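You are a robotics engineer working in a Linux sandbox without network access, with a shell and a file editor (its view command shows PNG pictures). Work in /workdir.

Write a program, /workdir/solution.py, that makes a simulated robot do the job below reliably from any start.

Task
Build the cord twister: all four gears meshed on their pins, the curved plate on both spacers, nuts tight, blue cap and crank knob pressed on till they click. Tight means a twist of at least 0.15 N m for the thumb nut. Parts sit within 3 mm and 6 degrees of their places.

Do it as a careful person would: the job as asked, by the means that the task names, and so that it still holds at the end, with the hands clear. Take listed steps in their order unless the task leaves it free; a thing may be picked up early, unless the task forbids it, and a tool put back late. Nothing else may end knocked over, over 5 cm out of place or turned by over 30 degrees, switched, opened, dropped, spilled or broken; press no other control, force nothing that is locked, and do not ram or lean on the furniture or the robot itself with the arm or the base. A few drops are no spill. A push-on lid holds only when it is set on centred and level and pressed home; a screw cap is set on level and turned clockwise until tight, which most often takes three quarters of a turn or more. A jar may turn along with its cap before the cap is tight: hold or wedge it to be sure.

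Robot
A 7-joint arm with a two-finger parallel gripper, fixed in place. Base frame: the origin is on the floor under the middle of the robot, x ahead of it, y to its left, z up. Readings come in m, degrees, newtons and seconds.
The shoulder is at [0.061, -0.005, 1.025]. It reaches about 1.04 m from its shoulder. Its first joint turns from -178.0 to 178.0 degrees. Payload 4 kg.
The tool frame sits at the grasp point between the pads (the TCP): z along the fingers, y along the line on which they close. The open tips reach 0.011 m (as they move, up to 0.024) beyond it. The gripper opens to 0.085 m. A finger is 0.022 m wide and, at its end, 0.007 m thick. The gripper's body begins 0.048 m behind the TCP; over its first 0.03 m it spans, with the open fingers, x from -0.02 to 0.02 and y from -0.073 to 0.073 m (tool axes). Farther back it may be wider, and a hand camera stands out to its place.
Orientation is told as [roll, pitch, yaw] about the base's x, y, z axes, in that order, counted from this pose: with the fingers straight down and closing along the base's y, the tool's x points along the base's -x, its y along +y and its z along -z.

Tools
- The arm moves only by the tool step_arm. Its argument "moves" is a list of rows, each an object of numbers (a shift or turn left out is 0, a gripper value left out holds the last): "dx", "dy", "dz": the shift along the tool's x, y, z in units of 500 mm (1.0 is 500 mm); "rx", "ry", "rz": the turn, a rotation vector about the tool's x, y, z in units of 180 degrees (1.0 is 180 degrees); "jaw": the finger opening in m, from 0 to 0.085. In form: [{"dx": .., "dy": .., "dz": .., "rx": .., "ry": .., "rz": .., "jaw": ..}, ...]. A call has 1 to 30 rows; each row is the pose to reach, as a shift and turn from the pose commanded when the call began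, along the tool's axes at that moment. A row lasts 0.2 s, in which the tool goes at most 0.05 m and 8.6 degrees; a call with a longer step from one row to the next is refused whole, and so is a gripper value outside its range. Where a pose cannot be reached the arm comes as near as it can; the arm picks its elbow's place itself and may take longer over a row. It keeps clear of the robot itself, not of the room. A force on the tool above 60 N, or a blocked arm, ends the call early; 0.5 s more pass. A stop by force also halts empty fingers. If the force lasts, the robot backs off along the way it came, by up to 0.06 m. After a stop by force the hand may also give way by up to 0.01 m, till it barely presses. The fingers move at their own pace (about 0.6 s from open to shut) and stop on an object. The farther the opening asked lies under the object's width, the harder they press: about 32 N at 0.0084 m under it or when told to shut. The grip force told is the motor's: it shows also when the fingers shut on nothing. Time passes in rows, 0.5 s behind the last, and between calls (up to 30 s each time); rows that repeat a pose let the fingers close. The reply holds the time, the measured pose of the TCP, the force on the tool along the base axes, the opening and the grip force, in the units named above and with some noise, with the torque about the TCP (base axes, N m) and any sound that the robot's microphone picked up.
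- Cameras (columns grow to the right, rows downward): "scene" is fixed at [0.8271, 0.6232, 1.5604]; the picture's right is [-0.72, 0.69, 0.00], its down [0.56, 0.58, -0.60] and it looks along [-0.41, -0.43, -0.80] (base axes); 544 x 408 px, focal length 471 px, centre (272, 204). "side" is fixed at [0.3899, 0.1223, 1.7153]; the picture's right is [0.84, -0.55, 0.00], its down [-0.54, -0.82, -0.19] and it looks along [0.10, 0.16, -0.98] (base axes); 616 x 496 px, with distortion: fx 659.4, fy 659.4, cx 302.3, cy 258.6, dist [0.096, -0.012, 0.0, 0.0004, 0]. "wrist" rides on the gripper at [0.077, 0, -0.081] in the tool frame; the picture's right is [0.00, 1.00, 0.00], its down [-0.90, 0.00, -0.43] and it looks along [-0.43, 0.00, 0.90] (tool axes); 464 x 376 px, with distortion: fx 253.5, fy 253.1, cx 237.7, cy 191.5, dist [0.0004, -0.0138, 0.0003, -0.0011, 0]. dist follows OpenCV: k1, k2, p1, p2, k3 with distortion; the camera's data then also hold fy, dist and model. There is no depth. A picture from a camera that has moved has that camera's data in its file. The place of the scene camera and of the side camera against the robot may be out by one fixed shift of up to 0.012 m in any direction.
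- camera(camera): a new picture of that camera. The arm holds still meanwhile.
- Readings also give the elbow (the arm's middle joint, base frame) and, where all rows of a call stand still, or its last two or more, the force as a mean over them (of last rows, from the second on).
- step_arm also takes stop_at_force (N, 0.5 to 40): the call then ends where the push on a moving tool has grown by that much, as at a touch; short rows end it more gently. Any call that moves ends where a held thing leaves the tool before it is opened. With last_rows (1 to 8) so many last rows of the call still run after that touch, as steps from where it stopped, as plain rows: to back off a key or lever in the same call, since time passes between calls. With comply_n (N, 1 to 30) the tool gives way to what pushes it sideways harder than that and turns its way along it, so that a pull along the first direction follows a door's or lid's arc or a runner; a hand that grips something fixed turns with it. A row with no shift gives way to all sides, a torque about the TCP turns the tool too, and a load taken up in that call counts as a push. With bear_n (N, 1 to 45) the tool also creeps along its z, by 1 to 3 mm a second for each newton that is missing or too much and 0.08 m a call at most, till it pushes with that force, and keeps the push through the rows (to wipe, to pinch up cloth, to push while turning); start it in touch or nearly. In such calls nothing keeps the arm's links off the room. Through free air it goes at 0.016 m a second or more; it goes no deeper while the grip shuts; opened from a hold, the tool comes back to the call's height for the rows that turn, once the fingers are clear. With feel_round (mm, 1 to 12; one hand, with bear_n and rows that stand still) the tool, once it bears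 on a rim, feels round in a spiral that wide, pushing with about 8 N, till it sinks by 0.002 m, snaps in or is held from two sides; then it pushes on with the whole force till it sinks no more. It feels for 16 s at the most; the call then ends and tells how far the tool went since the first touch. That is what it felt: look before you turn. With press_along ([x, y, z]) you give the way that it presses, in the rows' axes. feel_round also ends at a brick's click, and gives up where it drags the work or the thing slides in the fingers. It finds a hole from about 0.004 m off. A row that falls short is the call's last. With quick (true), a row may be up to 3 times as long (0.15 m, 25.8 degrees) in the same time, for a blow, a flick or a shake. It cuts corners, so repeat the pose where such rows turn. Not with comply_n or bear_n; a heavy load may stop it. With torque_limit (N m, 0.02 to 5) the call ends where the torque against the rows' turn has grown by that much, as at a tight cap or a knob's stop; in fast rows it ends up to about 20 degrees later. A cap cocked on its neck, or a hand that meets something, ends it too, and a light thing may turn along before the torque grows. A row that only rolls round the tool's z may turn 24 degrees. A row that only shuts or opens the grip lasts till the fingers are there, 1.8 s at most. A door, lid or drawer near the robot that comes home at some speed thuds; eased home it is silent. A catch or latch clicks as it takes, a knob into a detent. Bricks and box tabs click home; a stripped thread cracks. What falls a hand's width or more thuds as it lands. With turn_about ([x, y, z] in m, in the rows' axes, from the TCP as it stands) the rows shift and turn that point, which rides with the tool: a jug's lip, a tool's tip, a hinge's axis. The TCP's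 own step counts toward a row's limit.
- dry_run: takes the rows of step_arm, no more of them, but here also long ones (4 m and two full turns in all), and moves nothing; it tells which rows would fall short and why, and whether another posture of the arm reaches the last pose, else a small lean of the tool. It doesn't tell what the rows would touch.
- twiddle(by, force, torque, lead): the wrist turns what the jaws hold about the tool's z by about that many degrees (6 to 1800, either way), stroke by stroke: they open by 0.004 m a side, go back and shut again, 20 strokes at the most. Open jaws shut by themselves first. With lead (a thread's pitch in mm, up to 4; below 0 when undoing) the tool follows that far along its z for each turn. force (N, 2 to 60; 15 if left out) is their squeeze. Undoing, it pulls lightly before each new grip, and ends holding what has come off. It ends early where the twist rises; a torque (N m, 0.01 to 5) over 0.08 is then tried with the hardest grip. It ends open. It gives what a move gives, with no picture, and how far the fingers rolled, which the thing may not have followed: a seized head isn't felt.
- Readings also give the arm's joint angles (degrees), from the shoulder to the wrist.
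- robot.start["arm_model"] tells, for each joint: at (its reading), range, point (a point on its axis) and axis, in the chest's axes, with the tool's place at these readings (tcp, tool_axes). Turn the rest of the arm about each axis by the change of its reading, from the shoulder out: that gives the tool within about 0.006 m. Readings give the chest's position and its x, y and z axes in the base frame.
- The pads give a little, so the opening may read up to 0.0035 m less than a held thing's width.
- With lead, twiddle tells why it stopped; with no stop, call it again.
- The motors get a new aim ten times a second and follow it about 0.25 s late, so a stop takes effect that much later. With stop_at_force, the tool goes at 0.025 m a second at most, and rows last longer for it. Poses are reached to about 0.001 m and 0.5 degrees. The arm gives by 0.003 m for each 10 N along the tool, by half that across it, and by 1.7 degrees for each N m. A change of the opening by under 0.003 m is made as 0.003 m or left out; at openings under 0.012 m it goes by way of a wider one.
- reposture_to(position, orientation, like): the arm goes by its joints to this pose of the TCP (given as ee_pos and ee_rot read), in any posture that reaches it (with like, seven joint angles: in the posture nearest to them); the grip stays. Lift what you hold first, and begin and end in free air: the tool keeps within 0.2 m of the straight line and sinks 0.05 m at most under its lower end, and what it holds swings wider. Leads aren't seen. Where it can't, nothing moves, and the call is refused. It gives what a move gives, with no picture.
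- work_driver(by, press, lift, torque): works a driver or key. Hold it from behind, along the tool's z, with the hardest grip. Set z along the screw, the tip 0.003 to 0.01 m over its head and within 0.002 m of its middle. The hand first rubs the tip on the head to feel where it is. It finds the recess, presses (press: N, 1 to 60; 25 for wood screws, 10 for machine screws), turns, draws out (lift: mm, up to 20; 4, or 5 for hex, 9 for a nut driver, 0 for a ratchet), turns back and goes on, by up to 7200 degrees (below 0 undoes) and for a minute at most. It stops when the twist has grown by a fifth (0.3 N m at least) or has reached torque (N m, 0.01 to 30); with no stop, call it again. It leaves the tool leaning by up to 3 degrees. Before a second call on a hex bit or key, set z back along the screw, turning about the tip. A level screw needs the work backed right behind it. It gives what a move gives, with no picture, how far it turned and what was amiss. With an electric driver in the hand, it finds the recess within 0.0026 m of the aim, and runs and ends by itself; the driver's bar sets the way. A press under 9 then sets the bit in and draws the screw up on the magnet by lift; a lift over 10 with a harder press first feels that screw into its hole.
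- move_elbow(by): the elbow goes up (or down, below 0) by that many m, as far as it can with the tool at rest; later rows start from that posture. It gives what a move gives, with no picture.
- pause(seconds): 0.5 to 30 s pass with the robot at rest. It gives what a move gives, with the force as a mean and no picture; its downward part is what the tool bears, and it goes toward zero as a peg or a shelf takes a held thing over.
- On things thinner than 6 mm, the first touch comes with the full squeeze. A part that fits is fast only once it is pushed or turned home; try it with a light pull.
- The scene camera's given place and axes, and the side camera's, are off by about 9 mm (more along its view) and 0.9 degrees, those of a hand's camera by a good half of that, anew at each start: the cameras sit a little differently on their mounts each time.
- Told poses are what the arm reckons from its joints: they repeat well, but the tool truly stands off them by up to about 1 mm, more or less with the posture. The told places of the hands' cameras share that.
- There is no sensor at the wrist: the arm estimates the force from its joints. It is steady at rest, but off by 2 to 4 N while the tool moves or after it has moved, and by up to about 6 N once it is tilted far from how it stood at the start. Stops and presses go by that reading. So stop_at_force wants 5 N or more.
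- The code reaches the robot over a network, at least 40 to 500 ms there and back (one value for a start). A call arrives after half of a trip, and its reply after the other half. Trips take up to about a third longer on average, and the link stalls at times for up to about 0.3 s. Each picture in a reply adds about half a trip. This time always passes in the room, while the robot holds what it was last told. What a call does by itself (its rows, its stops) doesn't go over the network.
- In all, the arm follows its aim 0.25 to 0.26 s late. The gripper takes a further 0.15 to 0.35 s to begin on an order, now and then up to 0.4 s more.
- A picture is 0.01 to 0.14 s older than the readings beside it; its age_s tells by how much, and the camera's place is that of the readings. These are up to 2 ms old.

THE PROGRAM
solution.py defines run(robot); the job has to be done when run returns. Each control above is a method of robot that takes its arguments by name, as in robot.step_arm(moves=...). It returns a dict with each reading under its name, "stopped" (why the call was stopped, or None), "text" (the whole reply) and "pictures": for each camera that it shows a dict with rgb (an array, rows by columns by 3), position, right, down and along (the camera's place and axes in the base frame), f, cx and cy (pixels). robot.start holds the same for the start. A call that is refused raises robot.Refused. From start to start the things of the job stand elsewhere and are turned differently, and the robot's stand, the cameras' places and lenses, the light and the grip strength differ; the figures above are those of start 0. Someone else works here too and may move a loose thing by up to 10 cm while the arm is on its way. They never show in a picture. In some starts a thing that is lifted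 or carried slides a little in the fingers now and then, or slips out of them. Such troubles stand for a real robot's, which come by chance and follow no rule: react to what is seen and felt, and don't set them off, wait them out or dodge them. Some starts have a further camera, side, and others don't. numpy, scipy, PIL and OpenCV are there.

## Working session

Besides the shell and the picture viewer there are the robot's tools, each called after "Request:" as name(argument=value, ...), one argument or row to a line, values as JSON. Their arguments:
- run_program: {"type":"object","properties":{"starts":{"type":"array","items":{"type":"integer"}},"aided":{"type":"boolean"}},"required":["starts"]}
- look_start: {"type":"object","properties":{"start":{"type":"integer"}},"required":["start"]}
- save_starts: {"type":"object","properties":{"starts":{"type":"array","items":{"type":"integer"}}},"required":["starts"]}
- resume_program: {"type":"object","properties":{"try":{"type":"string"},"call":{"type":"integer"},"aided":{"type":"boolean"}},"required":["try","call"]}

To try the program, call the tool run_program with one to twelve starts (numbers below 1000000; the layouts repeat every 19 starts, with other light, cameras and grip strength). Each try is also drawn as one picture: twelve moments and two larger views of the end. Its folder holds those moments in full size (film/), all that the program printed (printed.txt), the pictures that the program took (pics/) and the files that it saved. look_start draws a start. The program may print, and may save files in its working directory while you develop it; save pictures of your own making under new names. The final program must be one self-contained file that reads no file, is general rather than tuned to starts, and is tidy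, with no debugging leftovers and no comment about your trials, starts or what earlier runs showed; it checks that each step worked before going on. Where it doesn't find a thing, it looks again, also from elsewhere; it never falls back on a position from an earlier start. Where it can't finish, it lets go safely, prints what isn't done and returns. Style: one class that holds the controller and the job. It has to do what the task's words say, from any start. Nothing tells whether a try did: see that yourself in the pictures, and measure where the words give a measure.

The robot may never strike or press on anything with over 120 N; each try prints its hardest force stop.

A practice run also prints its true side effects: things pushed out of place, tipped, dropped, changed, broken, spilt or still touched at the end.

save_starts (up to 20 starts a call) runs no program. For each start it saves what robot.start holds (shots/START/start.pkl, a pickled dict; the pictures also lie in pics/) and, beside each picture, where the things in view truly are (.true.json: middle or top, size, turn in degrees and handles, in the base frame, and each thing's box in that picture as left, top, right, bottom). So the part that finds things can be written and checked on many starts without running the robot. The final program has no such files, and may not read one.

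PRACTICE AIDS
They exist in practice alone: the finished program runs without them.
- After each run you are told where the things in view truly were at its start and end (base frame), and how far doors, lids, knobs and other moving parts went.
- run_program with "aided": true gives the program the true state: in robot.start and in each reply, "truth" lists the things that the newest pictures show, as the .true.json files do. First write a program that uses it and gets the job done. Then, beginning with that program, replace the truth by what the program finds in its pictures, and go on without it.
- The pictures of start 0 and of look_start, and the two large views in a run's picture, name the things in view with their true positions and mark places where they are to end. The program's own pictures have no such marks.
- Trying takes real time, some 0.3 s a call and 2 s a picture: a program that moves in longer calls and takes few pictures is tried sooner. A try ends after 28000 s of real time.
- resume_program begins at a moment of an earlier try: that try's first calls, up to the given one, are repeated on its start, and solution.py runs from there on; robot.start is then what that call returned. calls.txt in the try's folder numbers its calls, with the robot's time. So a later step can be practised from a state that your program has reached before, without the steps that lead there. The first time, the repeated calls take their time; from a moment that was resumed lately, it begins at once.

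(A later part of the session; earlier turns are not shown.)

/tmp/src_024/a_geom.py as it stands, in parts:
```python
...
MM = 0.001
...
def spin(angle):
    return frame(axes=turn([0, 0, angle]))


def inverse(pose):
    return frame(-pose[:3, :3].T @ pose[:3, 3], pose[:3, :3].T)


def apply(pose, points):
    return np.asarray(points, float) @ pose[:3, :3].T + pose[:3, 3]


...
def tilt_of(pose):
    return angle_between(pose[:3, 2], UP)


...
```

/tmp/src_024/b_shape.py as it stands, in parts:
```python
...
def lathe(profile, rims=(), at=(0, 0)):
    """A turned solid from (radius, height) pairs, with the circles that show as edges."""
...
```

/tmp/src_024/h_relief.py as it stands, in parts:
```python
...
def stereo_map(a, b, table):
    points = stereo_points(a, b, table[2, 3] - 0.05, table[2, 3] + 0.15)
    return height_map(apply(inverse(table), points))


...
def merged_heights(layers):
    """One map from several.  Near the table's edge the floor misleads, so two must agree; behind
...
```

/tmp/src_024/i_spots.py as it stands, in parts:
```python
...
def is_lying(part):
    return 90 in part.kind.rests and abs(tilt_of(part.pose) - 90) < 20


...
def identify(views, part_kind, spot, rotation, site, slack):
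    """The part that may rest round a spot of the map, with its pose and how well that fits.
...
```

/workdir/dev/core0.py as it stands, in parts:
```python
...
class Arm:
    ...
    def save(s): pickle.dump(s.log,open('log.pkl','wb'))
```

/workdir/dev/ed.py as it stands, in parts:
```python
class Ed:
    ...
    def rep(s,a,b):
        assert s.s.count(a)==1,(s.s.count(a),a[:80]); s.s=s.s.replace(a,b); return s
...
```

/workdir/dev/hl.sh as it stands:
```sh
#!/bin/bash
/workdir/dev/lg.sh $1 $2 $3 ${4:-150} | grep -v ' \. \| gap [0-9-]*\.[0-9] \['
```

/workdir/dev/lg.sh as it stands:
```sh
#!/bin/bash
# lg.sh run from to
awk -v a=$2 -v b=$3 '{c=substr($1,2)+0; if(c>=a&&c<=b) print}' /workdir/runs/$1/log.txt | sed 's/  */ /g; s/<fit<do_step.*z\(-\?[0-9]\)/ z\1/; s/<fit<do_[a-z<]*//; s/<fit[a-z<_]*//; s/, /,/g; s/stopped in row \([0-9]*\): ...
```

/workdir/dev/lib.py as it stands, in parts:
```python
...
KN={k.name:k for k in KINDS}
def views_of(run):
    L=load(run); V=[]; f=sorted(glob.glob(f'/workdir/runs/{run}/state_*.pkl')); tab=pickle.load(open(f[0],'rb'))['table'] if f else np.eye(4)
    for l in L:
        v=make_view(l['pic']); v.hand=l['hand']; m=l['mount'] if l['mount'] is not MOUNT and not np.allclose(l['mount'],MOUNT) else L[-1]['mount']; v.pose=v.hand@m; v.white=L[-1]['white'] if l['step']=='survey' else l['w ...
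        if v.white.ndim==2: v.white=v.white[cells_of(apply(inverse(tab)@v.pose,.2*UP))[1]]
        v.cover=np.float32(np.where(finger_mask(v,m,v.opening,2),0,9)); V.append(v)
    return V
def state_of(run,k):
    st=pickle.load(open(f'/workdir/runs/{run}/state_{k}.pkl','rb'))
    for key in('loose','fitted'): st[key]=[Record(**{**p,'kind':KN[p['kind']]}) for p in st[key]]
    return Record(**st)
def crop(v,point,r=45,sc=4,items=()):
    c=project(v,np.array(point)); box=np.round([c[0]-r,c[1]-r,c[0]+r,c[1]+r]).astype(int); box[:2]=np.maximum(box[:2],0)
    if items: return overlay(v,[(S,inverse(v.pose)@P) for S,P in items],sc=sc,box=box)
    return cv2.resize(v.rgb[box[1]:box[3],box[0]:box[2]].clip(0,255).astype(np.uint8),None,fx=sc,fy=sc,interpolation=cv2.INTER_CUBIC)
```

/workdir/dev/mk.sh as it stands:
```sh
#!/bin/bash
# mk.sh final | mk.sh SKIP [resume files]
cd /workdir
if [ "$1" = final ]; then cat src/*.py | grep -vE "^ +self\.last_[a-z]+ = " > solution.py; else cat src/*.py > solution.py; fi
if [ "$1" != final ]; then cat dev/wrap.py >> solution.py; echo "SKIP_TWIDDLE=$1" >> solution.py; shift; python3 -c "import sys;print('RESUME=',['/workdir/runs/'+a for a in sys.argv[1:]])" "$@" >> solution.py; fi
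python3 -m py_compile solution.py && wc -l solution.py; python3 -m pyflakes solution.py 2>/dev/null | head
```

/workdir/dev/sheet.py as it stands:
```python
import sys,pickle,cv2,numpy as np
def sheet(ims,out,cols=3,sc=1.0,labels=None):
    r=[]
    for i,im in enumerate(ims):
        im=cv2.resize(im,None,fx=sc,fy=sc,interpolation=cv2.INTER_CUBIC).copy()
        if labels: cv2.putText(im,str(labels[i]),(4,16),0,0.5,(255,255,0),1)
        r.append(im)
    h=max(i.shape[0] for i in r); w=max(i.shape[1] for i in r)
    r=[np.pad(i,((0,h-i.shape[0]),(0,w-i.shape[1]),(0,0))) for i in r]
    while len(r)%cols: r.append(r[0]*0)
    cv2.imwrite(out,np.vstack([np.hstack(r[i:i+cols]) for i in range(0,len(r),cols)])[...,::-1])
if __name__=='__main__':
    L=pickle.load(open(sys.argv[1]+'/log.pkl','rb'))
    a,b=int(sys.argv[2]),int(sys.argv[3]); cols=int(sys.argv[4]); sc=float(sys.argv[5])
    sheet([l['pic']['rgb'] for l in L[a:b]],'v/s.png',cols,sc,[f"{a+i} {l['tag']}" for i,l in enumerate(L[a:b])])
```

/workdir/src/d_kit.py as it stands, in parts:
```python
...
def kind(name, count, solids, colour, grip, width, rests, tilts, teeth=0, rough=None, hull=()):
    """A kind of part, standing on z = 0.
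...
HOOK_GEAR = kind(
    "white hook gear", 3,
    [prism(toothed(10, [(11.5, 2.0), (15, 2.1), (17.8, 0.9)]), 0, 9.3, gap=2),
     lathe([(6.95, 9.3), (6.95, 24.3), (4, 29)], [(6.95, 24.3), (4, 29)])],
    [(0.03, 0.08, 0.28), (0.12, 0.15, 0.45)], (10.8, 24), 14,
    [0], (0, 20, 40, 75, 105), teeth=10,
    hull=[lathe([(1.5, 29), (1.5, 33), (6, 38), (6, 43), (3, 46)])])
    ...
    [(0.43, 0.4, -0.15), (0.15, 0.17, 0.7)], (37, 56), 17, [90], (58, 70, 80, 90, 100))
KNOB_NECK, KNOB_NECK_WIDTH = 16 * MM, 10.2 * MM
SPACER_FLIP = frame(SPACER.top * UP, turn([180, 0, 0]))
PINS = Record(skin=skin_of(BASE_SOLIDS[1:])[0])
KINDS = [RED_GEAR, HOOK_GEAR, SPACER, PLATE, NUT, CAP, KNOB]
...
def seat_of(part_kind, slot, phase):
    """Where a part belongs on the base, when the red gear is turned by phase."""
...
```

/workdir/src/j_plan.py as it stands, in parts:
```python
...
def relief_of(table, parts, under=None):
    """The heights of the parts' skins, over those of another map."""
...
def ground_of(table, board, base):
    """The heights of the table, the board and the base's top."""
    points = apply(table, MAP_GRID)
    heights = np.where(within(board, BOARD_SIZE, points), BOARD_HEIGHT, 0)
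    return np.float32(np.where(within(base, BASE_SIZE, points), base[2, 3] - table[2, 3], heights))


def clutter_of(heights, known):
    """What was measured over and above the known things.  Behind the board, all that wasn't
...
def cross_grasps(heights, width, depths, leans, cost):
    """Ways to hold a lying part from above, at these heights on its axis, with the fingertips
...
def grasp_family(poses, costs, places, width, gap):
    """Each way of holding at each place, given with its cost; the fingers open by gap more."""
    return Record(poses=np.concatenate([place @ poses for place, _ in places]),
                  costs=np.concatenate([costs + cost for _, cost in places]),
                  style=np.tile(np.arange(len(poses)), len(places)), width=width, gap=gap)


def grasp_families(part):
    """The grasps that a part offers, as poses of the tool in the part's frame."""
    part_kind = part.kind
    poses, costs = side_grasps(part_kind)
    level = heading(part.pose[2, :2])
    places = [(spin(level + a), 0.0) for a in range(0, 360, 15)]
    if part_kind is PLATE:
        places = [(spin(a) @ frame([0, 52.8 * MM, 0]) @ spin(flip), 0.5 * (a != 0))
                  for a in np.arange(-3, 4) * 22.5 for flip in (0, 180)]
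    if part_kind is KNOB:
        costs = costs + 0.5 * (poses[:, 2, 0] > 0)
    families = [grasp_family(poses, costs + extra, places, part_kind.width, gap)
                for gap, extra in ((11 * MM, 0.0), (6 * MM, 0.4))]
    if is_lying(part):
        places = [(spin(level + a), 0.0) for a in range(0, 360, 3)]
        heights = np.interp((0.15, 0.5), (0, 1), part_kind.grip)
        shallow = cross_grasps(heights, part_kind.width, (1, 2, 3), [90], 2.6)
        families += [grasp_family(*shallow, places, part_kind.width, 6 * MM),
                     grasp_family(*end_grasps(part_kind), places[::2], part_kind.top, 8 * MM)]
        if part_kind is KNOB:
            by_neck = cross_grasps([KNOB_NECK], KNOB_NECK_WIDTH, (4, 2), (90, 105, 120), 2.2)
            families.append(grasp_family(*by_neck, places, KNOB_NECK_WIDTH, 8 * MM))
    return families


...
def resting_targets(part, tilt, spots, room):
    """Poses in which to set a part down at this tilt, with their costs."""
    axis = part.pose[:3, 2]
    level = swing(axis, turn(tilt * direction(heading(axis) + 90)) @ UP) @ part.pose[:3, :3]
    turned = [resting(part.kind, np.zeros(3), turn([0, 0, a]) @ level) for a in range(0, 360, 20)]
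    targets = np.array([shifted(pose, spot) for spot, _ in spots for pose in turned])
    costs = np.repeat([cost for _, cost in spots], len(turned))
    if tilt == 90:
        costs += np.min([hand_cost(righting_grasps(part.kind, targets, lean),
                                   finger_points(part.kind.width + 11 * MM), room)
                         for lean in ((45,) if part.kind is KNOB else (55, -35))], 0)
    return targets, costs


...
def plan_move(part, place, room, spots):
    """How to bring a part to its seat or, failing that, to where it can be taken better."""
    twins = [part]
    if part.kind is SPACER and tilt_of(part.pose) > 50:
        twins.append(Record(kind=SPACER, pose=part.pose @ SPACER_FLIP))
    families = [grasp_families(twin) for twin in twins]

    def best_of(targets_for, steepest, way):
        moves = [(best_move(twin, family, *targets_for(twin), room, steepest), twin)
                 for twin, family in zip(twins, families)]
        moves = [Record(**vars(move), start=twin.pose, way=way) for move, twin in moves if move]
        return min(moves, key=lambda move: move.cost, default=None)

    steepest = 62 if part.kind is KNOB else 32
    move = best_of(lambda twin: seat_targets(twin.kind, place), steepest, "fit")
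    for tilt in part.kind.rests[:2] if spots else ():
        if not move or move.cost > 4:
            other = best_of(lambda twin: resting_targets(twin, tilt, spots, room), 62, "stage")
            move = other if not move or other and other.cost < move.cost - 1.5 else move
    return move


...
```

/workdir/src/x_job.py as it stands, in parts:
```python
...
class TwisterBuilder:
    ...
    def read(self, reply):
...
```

```bash
cd /workdir && export OMP_NUM_THREADS=1 && rm -rf /tmp/src_026 && cp -r src /tmp/src_026 && python3 - <<'EOF'
exec(open('/workdir/dev/ed.py').read())
with Ed('src/d_kit.py') as e:
    e.rep("""     lathe([(6.95, 9.3), (6.95, 24.3), (4, 29)], [(6.95, 24.3), (4, 29)])],""",
          """     lathe([(6.95, 9.3), (6.95, 24.3), (4, 29)], [(3.1, 0), (6.95, 24.3), (4, 29)])],""")
    e.rep("""    [0], (0, 20, 40, 75, 105), teeth=10,""","""    [0, 110], (0, 20, 40, 75, 105, 130, 155), teeth=10,""")
    e.rep("""KNOB_NECK, KNOB_NECK_WIDTH = 16 * MM, 10.2 * MM
""","""KNOB_NECK, KNOB_NECK_WIDTH = 16 * MM, 10.2 * MM
HOOK_RIM, HOOK_RIM_WIDTH = 4.6 * MM, 35 * MM
""")
with Ed('src/j_plan.py') as e:
    e.rep("""    if is_lying(part):
        places = [(spin(level + a), 0.0) for a in range(0, 360, 3)]
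""","""    if part_kind is HOOK_GEAR and tilt_of(part.pose) > 60:
        by_rim = cross_grasps([HOOK_RIM], HOOK_RIM_WIDTH, (8, 5), range(90, 181, 15), 1.2)
        families += [grasp_family(*by_rim, places, HOOK_RIM_WIDTH, gap * MM) for gap in (11, 6)]
    if is_lying(part):
        places = [(spin(level + a), 0.0) for a in range(0, 360, 3)]
""")
    e.rep("""    if tilt == 90:
        costs +=""","""    if 90 <= tilt < 180:
        costs +=""")
    e.rep('''    """How to bring a part to its seat or, failing that, to where it can be taken better."""''',
          '''    """How to bring a part to its seat or, failing that, to where it can be taken better.  A
    toppled hook gear is set down aslant, from where it tips upright by itself."""''')
    e.rep("""    for tilt in part.kind.rests[:2] if spots else ():
""","""    toppled = part.kind is HOOK_GEAR and tilt_of(part.pose) > 60
    for tilt in ((0, 30, 110) if toppled else part.kind.rests[:2]) if spots else ():
""")
EOF
cat > dev/g2.py <<'EOF'
# regression of identify on recorded close views:  g2.py KIND run...
exec(open('/workdir/dev/lib.py').read())
K=[k for k in KINDS if k.name.endswith(sys.argv[1]) or sys.argv[1] in k.name][0]
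for run in sys.argv[2:]:
    V=views_of(run); out=[]
    for i,v in enumerate(V):
        f=v.l.get('found')
        if not f or f[0]!=K.name or v.l['tag']!='close_views': continue
        T=[t for w in V[i-2:i+1] for t in w.l['truth'] or [] if t['name']==K.name]
        if not T: continue
        c=apply(f[1],[0,0,K.top/2]); t=min(T,key=lambda t:np.linalg.norm(c-t['centre']))
        if np.linalg.norm(c-t['centre'])>.045: continue
        k=len(v.l['fitted']); 
        try: st=state_of(run,k)
        except Exception: continue
        if abs(t['centre'][2]-.805)<.002 and t['tilt']<3: continue
        W=V[i-2:i+1]; layers=[stereo_map(a,b,st.table) for a,b in zip(W,W[1:])]
        H=merged_heights(layers+[st.heights]); base=v.l['base']
        built=[Record(kind=KN[n],pose=base@seat_of(KN[n],s,v.l['phase'])) for n,s in v.l['fitted']]
        site=Record(table=st.table,heights=H,ground=relief_of(st.table,built,ground_of(st.table,st.board,base)))
        spot=apply(inverse(st.table),apply(f[1],K.middle)); t0=time.time()
        p=identify(W,K,spot,f[1][:3,:3],site,10*MM)
        e=(apply(p.pose,[0,0,K.top/2])-t['centre'])*1e3
        bad=abs(tilt_of(p.pose)-t['tilt'])>7 or np.linalg.norm(e)>5
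        out.append('%sp%d %.2f t%.0f/%d e%.1f'%('!!' if bad else '',i,p.score,tilt_of(p.pose),t['tilt'],np.linalg.norm(e)))
    print(run,' | '.join(out),flush=True)
EOF
time python3 dev/g2.py hook 026_start318
```

```text
026_start318 p30 0.77 t0/0 e2.8 | !!p50 0.06 t0/24 e9.3 | p69 0.71 t0/0 e3.3 | p78 0.78 t0/0 e3.0
real	0m8.211s
user	0m7.302s
sys	0m0.833s
```

```bash
cd /workdir && export OMP_NUM_THREADS=1 && python3 - <<'EOF'
s=open('dev/g2.py').read()
s=s.replace("        if not T: continue\n","        if K is HOOK_GEAR: T=[t for t in T if not(abs(t['centre'][2]-.805)<.0025 and t['tilt']<3)]\n        if not T: continue\n").replace(">.045",">.055").replace("        if abs(t['centre'][2]-.805)<.002 and t['tilt']<3: continue\n","")
open('dev/g2.py','w').write(s)
EOF
(time python3 dev/g2.py hook 026_start318 026_start339 026_start320 026_start230 026_start241 026_start304 > /tmp/a.txt) 2>&1 | grep real & python3 dev/g2.py hook 026_start337 026_start356 026_start375 026_start321 026_start322 026_start324 $(cd runs; ls -d 025_*) > /tmp/b.txt; wait; cat /tmp/a.txt /tmp/b.txt
```

```text
real	0m47.964s
026_start318 p30 0.77 t0/0 e2.8 | !!p50 0.06 t0/24 e9.3 | p69 0.71 t0/0 e3.3 | p78 0.78 t0/0 e3.0 | p87 0.89 t148/149 e3.2 | p121 0.87 t148/149 e3.0 | p140 0.91 t148/149 e3.5 | p160 0.91 t148/149 e3.3 | p180 0.88 t148/149 e3.3 | p219 0.89 t148/149 e3.3 | p242 0.86 t148/149 e3.3 | p262 0.88 t148/149 e3.0
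026_start339 p30 0.62 t0/0 e1.8 | p61 0.71 t0/0 e2.4 | p92 0.62 t19/20 e1.2
026_start320 p47 0.67 t20/20 e0.8 | p56 0.81 t0/0 e1.5 | p65 0.78 t0/0 e1.3
026_start230 p30 0.79 t0/0 e0.8 | p39 0.73 t23/23 e0.3 | p48 0.72 t0/0 e1.2
026_start241 p30 0.76 t0/0 e1.9 | p39 0.81 t0/0 e1.2 | p48 0.72 t0/0 e1.2
026_start304 p30 0.78 t0/0 e0.3 | p39 0.82 t0/0 e1.5 | p48 0.73 t26/27 e0.7
026_start337 p30 0.71 t25/24 e3.0 | p39 0.86 t0/0 e0.7 | p48 0.86 t0/0 e1.6
026_start356 p30 0.77 t25/24 e1.1 | p39 0.78 t0/0 e0.5 | p48 0.77 t0/0 e0.5
026_start375 p46 0.75 t25/24 e0.5 | p55 0.79 t0/0 e1.0 | p64 0.78 t0/0 e0.4
026_start321 p30 0.78 t0/0 e1.1 | p39 0.75 t0/0 e0.6 | p48 0.62 t21/22 e1.2
026_start322 p30 0.74 t22/22 e1.1 | p39 0.72 t27/28 e1.4 | p48 0.68 t0/0 e1.1
026_start324 p30 0.84 t0/0 e0.8 | p39 0.78 t0/0 e1.1 | p48 0.75 t0/0 e1.4
025_start301 p30 0.74 t19/20 e2.0 | p58 0.64 t0/0 e2.3 | p67 0.85 t0/0 e2.1
025_start304 p30 0.76 t0/0 e0.7 | p39 0.78 t0/0 e0.9 | p48 0.71 t26/27 e0.6
025_start312 p30 0.86 t0/0 e0.6 | p39 0.77 t0/0 e1.3 | p48 0.84 t0/0 e1.4
025_start313 p30 0.78 t0/0 e0.7 | p39 0.76 t22/22 e1.0 | p48 0.69 t0/0 e0.4
025_start314 p30 0.76 t23/23 e0.8 | p39 0.72 t23/23 e0.9 | p48 0.80 t0/0 e2.1
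025_start315 p30 0.81 t0/0 e2.0 | p39 0.79 t0/0 e1.7 | p48 0.80 t0/0 e1.7
025_start316 p30 0.79 t0/0 e0.8 | p39 0.76 t0/0 e0.9 | p48 0.73 t0/0 e1.3
025_start317 p30 0.75 t0/0 e1.9 | p39 0.25 t0/0 e2.1 | p58 0.77 t0/0 e1.4 | p67 0.77 t0/0 e2.0
025_start318 p30 0.73 t0/0 e2.6 | p39 0.70 t25/24 e1.4 | p48 0.79 t0/0 e2.6
025_start320 p30 0.68 t20/20 e1.3 | p39 0.77 t0/0 e1.5 | p48 0.85 t0/0 e1.6
025_start323 p30 0.65 t0/0 e0.5 | p39 0.73 t0/0 e1.1 | p48 0.61 t26/26 e0.7
025_start339 p30 0.63 t0/0 e1.4 | p39 0.76 t0/0 e0.2 | p67 0.64 t19/20 e0.6
```

```bash
cd /workdir && export OMP_NUM_THREADS=1 && ls runs/026_start318/*.pkl && dev/mk.sh 0 026_start318/state_3.pkl
```

```text
runs/026_start318/log.pkl
runs/026_start318/state_0.pkl
runs/026_start318/state_1.pkl
runs/026_start318/state_2.pkl
runs/026_start318/state_3.pkl
2348 solution.py
```

Request:
resume_program(
  try="026_start318",
  call=240,
  aided=true,
)

```text
start 318: the program ran to its end; ended at 1960 s after 726 calls; force stops 0; side effects: none; picture: runs/027_start318/film.png
truly, at the start (base frame, m): twister base middle [0.592, 0.328, 0.788], turned -46.0 degrees; big red gear middle [0.464, 0.433, 0.773], turned -100.0 degrees; white hook gear middle [0.732, 0.057, 0.773], turned 19.0 degrees; white hook gear middle [0.84, 0.134, 0.773], turned 91.0 degrees; white hook gear middle [0.664, 0.415, 0.778], turned -4.0 degrees; black spacer middle [0.3, 0.432, 0.757], turned 80.0 degrees; black spacer middle [0.49, 0.29, 0.766], turned -145.0 degrees; curved keeper plate middle [0.748, 0.201, 0.77], turned -136.0 degrees; thumb nut middle [0.673, 0.247, 0.766], turned -2.0 degrees; thumb nut middle [0.662, 0.137, 0.766], turned 85.0 degrees; blue hub cap middle [0.517, 0.538,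 0.766], turned 158.0 degrees; crank knob middle [0.339, 0.477, 0.758], turned 71.0 degrees
truly, at the end (base frame, m): twister base middle [0.592, 0.327, 0.788], turned -46.0 degrees; big red gear middle [0.584, 0.319, 0.796], turned -126.0 degrees; white hook gear middle [0.62, 0.354, 0.805], turned -71.0 degrees; white hook gear middle [0.584, 0.37, 0.805], turned 154.0 degrees; white hook gear middle [0.635, 0.318, 0.805], turned -80.0 degrees; black spacer middle [0.618, 0.278, 0.788], turned -163.0 degrees; black spacer middle [0.544, 0.355, 0.788], turned 179.0 degrees; curved keeper plate middle [0.601, 0.337, 0.798], turned -46.0 degrees; thumb nut middle [0.544, 0.355, 0.808], turned 68.0 degrees; thumb nut middle [0.619, 0.278, 0.808], turned 53.0 degrees; blue hub cap middle [0.583, 0.319, 0.818], turned 132.0 degrees; crank knob middle [0.569, 0.299, 0.813], turned -152.0 degrees; grey felt board middle [0.587, 0.323, 0.76], turned -46.0 degrees; counter key middle [0.649, 0.483, 0.807], slid to -0.0 (shut 0.0, open 0.005); winder crank middle [0.746, 0.422, 0.837], turned to 0.0 degrees (shut 0.0, open 360.0); number wheel middle [0.63, 0.495, 0.777], turned to -0.0 degrees (shut 0.0, open 360.0)
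truly, parts that move: counter key slides from 0 (shut) to 5 (open) mm: -0 at the start, -0 to -0 on the way, -0 at the end; number wheel turns from 0 (shut) to 360 (open) degrees: -0 at the start, -0 to -0 on the way, -0 at the end; winder crank turns from 0 (shut) to 360 (open) degrees: 0 at the start, 0 to 0 on the way, 0 at the end; yellow weft row slides from 0 (shut) to 90 (open) mm: 60 at the start, 60 to 60 on the way, 60 at the end; winder spindle turns from 0 (shut) to 360 (open) degrees: 0 at the start, 0 to 0 on the way, 0 at the end; kitchen scale tare button slides from 0 (shut) to 2 (open) mm: -0 at the start, -0 to -0 on the way, -0 at the end
white hook gear: the white hook gear isn't where it was
white hook gear: no white hook gear was found that can be taken
white hook gear: the fingers met something beside the white hook gear
black spacer: the black spacer couldn't be set upright
The cord twister is built.
```

```bash
cd /workdir && dev/hl.sh 027_start318 240 730 170 | grep -vE "REFIT" | head -90
```

```text
c240 t438 ==== STEP white hook gear 2 real 0
c249 t451 LOCATE p1 white hook gear 0.89 merit 0.87 err [-2.1 -1.7 1.7] tilt 148/149 yaw -7.9
c249 t451 PLAN 1.87 -13/-85 > 24/51 gap 11.00 stage t110 w35
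c255 t464 PICK p3 0.77 moved [ 0.8 -0.8 0.1] err [-1.4 -2.4 1.7] tilt 148/149 yaw -7.9 w 35.2 miss [ 0.6 -0.2 0.1] [0. 0.4 0.1]
c259 t471 HOLD p4 0.52 slid 0.50 far 2.56 [-0.6 0.4 -0. ] [-5.1 -1.1 -1.8] err [-2.1 -1.1 0.1] tilt 111/110 yaw -17.4
c270 t485 LOCATE p6 white hook gear 0.42 merit 2.00 err [-1.9 -1.6 1.7] tilt 110/113 yaw 0.5
c270 t485 #### RECOVER 1
c297 t516 STOCK acer:68/82@300,430 nut:69/77@660,135 cap:71/74@515,537 acer:58/83@489,288 nut:60/79@671,245 late:56/82@728,217 knob:57/67@309,485 acer:57/40@640,387 acer:
c304 t546 SEEN p23 white hook gear 0.08 [ 0.7 -0.3 -0.3] err [-40.4 14.6 -0.4] tilt 3/0 yaw 9.1
c313 t558 LOCATE p25 white hook gear 0.19 merit 0.81 err [ 39.7 100.9 12.6] tilt 0/113 yaw -8.6
c319 t566 LOCATE p28 white hook gear 0.44 merit 0.74 err [-1.9 -2. 1.6] tilt 110/113 yaw -4.8
c319 t566 #### RECOVER 2
c346 t596 STOCK acer:79/84@299,430 cap:74/81@515,537 acer:68/85@489,287 nut:73/78@660,136 nut:68/79@670,245 late:61/84@728,218 knob:63/75@309,484 gear:58/48@395,385 acer:
c352 t630 SEEN p45 white hook gear 0.06 [0.1 0.3 0.1] err [-40.5 15.1 0.1] tilt 1/0 yaw 9.8
c361 t644 LOCATE p47 white hook gear 0.50 merit 1.06 err [-1.6 -1.4 2. ] tilt 110/113 yaw 1.1
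c361 t644 PLAN 2.27 -35/30 > 45/-84 gap 11.00 stage t29 w14
c366 t656 PICK p49 0.37 moved [ 1.6 -0.5 0. ] err [-0.5 -1.8 2. ] tilt 110/113 yaw 2.5 w 24.9 miss [-6.2 0.6 -9.2] [-0. -0. 0.2]
c366 t656 #### RECOVER 3
c393 t684 STOCK acer:71/80@300,430 cap:68/77@515,537 acer:62/79@489,288 late:51/90@727,218 nut:64/75@660,136 nut:55/82@671,245 knob:55/73@309,484 acer:44/62@675,349 acer:
c399 t720 SEEN p65 white hook gear 0.08 [ 0.5 -0.9 -0.3] err [-40.2 14.8 -0.3] tilt 3/0 yaw 7.3
c408 t731 LOCATE p67 white hook gear 0.20 merit 0.86 err [ 42. 103.6 11. ] tilt 0/110 yaw -3.0
c414 t740 LOCATE p70 white hook gear 0.42 merit 0.85 err [-2.3 -1.4 0. ] tilt 110/110 yaw 3.4
c414 t740 PLAN 2.35 -20/48 > 59/-86 gap 11.00 stage t30 w14
c421 t756 PICK p72 0.39 moved [ 0.8 -0.5 0. ] err [-0.9 -1.8 0. ] tilt 110/110 yaw 1.9 w 13.6 miss [ 0.1 -0.1 0.2] [0.1 0.1 0.2]
c425 t763 HOLD p73 0.26 slid 0.21 far 3.28 [ 0.2 -0.7 -0.1] [-7.7 -0.5 1.1] err [ 1.2 -1.1 6.4] tilt 30/30 yaw -5.2
c437 t778 LOCATE p75 white hook gear 0.64 merit 2.00 err [-1.7 -1.3 1.3] tilt 0/0 yaw 0.3
c437 t778 PLAN 1.12 0/53 > 0/98 gap 11.00 fit t0 w14
c444 t792 PICK p77 0.66 moved [0.9 0.3 0. ] err [-0.8 -1. 1.3] tilt 0/0 yaw 0.6 w 13.6 miss [0.3 0.1 0.3] [-0.1 0.1 0.1]
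c449 t796 HOLD p79 0.71 slid 0.65 far 0.80 [-0.3 0.1 0. ] [ 1.1 -0.3 0.1] err [-0.8 -0.6 1.4] tilt 1/0 yaw 0.5
c462 t813 SEEN p82 white hook gear 0.66 [-0.5 0.6 1.3] err [-3.5 -0.6 1.3] tilt 1/0 yaw -0.3
c462 t813 ==== STEP black spacer 0 real 564
c471 t824 LOCATE p84 black spacer 0.85 merit 1.52 err [-1.2 -1.6 1.3] tilt 0/0
c471 t824 PLAN 0.79 0/70 > 0/84 gap 11.00 stage t0 w17
c479 t840 PICK p86 0.78 moved [ 0.9 0.5 -0. ] err [-0.3 -1.1 1.3] tilt 0/0 w 16.7 miss [-0.1 -0. 0.5] [-0.2 0.2 0.2]
c483 t846 HOLD p87 0.78 slid 0.79 SLID far 1.72 [-1.3 0.2 0.9] [-0.1 0.6 0. ] err [-0.3 -0.9 -0.3] tilt 0/0
c495 t860 LOCATE p89 black spacer 0.84 merit 2.00 err [-2. -1.5 1.4] tilt 0/0
c495 t860 PLAN 0.79 0/-36 > 0/-36 gap 11.00 stage t0 w17
c503 t875 PICK p91 0.86 moved [ 0.7 0.1 -0. ] err [-1.4 -1.4 1.3] tilt 0/0 w 16.1 miss [ 0. 0.1 -0.3] [-0.4 0.2 -0.1]
c507 t878 HOLD p92 0.82 slid 0.78 far 1.10 [-0.9 0.3 -0.2] [ 0.1 -1.1 -0. ] err [-1.6 -1.5 0.8] tilt 1/0
c519 t892 LOCATE p94 black spacer 0.79 merit 2.00 err [-2.3 -1.8 0.8] tilt 0/0
c519 t892 PLAN 0.80 0/-99 > 0/-99 gap 11.00 stage t0 w17
c526 t907 PICK p96 0.81 moved [ 0.1 0.2 -0. ] err [-2.2 -1.7 0.7] tilt 0/0 w 16.7 miss [ 0.4 0.1 -0.1] [0.1 0. 0.1]
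c530 t910 HOLD p97 0.75 slid 0.73 far 1.01 [-0.9 0.5 -0.1] [-0.2 0.3 -0. ] err [-2. -1.2 0.9] tilt 0/0
c542 t926 LOCATE p99 black spacer 0.79 merit 2.00 err [-1.5 -1.9 1.2] tilt 0/0
c542 t926 PLAN 0.79 0/80 > 0/80 gap 11.00 stage t0 w17
c550 t941 PICK p101 0.83 moved [ 0.8 0.5 -0. ] err [-0.7 -1.4 1.1] tilt 0/0 w 16.7 miss [-0.3 -0.2 0.3] [-0. 0. 0.1]
c554 t944 HOLD p102 0.77 slid 0.77 far 1.13 [-1. 0.2 -0.1] [-0. 0.5 0. ] err [-1. -1.4 0.9] tilt 0/0
c566 t960 LOCATE p104 black spacer 0.78 merit 2.00 err [-2.3 -1.3 0.8] tilt 0/0
c566 t960 PLAN 0.80 0/57 > 0/57 gap 11.00 stage t0 w17
c574 t975 PICK p106 0.89 moved [ 1.1 0.2 -0. ] err [-1.2 -1.1 0.7] tilt 0/0 w 16.1 miss [-0.3 -0.1 0.1] [-0.2 -0.3 0.1]
c578 t978 HOLD p107 0.60 slid 0.58 far 0.69 [-0.6 0.3 -0. ] [ 0.3 -0.1 0. ] err [-0.6 -1.6 0.6] tilt 0/0
c590 t992 LOCATE p109 black spacer 0.85 merit 2.00 err [-1.8 -1.2 1. ] tilt 0/0
c590 t992 PLAN 0.79 0/96 > 0/96 gap 11.00 stage t0 w17
c598 t1008 PICK p111 0.83 moved [ 1.4 0. -0. ] err [-0.4 -1.2 0.9] tilt 0/0 w 16.1 miss [-0.3 0.5 -0.4] [-0.1 -0. 0.3]
c602 t1012 HOLD p112 0.82 slid 0.81 far 0.74 [-0.7 0.2 -0. ] [0.2 0.3 0. ] err [-1.5 -1. 0.5] tilt 0/0
c606 t1020 #### RECOVER 1
c633 t1047 STOCK acer:62/89@412,371 nut:71/77@660,136 cap:71/75@515,537 nut:65/81@671,245 acer:60/81@489,288 late:57/83@728,218 knob:58/74@309,484 acer:45/49@653,265 acer
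c642 t1077 SEEN p128 black spacer 0.19 [-0.4 -0.2 6.5] err [124.6 -10.7 29.1] tilt 2/0
c651 t1090 LOCATE p130 black spacer 0.82 merit 1.52 err [-1.6 -1.9 1.2] tilt 0/0
c651 t1090 PLAN 1.18 0/-33 > 0/101 gap 11.00 fit t0 w17
c659 t1103 PICK p132 0.85 moved [ 0.7 -0.1 -0. ] err [-0.9 -2. 1.2] tilt 0/0 w 15.6 miss [ 0.5 0.1 -0.3] [-0. 0.2 0.3]
c664 t1109 HOLD p134 0.81 slid 0.78 far 0.48 [-0.3 0.1 0.1] [ 0.1 0.9 -0. ] err [-1. -0.3 0.7] tilt 1/1
c678 t1132 SEEN p137 black spacer 0.68 [-0.9 -0.6 0.1] err [-4.1 -0.6 0.7] tilt 1/0
c678 t1132 ==== STEP black spacer 1 real 934
c687 t1144 LOCATE p139 black spacer 0.81 merit 1.42 err [-2.7 -1.6 1.5] tilt 0/0
c687 t1144 PLAN 1.18 0/-36 > 0/-74 gap 11.00 fit t0 w17
c694 t1156 PICK p141 0.87 moved [ 0.6 -0.3 -0. ] err [-2.1 -1.9 1.5] tilt 0/0 w 16.7 miss [-0.2 0.1 -0.4] [-0.2 -0. 0.1]
c699 t1160 HOLD p143 0.73 slid 0.72 far 0.78 [-0.4 0.5 0.2] [-0.5 -0.6 0. ] err [-2.2 -1.3 0.9] tilt 1/0
c715 t1191 SEEN p146 black spacer 0.71 [ 0.1 -0. 0.4] err [-4.4 -1.3 1.3] tilt 1/0
c715 t1191 ==== STEP curved plate 0 real 1005
c724 t1203 LOCATE p148 curved plate 0.79 merit 1.41 err [-2.3 -1. 0.8] tilt 0/0 yaw 0.3
c724 t1203 PLAN 1.86 0/-37 > 0/39 gap 11.00 fit t0 w30
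c730 t1213 PICK p150 0.89 moved [ 0.4 -0.2 -0.2] err [-2. -1.2 0.6] tilt 0/0 yaw 0.1 w 31.9 miss [0.4 0. 0.7] [ 0. -0. 0.2]
```

```bash
cd /workdir && export OMP_NUM_THREADS=1 && dev/lg.sh 027_start318 361 366 200; cat > dev/g3.py <<'EOF'
exec(open('/workdir/dev/lib.py').read())
from PIL import Image
V=views_of('027_start318'); ims=[]
for last in (7,48):
    P=V[last].l['found'][1]; c=apply(P,[0,0,.02])
    for i in (last-2,last-1,last): ims.append(crop(V[i],c,50,4,[(HOOK_GEAR.solids,P)]))
for i in (49,72,73):
    P=V[i].l['found'][1]; c=apply(P,[0,0,.02]); ims.append(crop(V[i],c,70,3,[(HOOK_GEAR.solids,P)]))
ims=[cv2.resize(i,(400,400)) for i in ims]
Image.fromarray(np.vstack([np.hstack(ims[k:k+3]) for k in (0,3,6)])).save('/workdir/v/a.png')
st=state_of('027_start318',4)
built=[Record(kind=PINS,pose=st.base)]+[Record(kind=p.kind,pose=st.base@seat_of(p.kind,p.slot,st.phase)) for p in st.fitted]
likely=sum([[p for p in st.loose if p.kind is K][:K.count-sum(q.kind is K for q in st.fitted)] for K in KINDS],[])
print([(p.kind.name,(p.pose[:3,3]*1e3).round()) for p in likely])
g=ground_of(st.table,st.board,st.base); known=relief_of(st.table,built+likely,g); cl=clutter_of(st.heights,known)
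im=np.vstack([np.nan_to_num(st.heights),known,cl]); im=cv2.applyColorMap(np.uint8(np.clip(im/.08,0,1)*255),cv2.COLORMAP_TURBO)
cv2.imwrite('/workdir/v/b.png',cv2.resize(im,None,fx=2,fy=2,interpolation=cv2.INTER_NEAREST)); print(im.shape)
EOF
python3 dev/g3.py
```

```text
c361 t644 LOCATE p47 white hook gear 0.50 merit 1.06 err [-1.6 -1.4 2. ] tilt 110/113 yaw 1.1
c361 t644 PLAN 2.27 -35/30 > 45/-84 gap 11.00 stage t29 w14
c362 t652 . travel<reach_for<pick z63.5 F [-2.2,0.3,1.7] w24.9 q [59,73,5,23,9,114,26] 
c363 t653 . travel<reach_for<pick z51.6 F [-3.0,0.8,0.7] w24.9 q [60,75,5,23,9,113,26] 
c365 t655 . reach_for<pick<pick z31.5 F [-2.6,1.1,0.8] w24.9 q [59,70,4,38,10,103,25] 
c366 t656 . reach_for<pick<pick z16.6 F [-3.0,0.9,0.2] w24.9 q [60,71,4,38,10,101,25] STOP3
c366 t656 PICK p49 0.37 moved [ 1.6 -0.5 0. ] err [-0.5 -1.8 2. ] tilt 110/113 yaw 2.5 w 24.9 miss [-6.2 0.6 -9.2] [-0. -0. 0.2]
c366 t656 #### RECOVER 3
[('black spacer', array([300., 431., 752.])), ('black spacer', array([490., 288., 761.])), ('curved plate', array([728., 218., 768.])), ('thumb nut', array([660., 136., 760.])), ('thumb nut', array([671., 246., 762.])), ('blue hub cap', array([516., 537., 759.])), ('crank knob', array([309., 485., 761.]))]
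(900, 500, 3)
```

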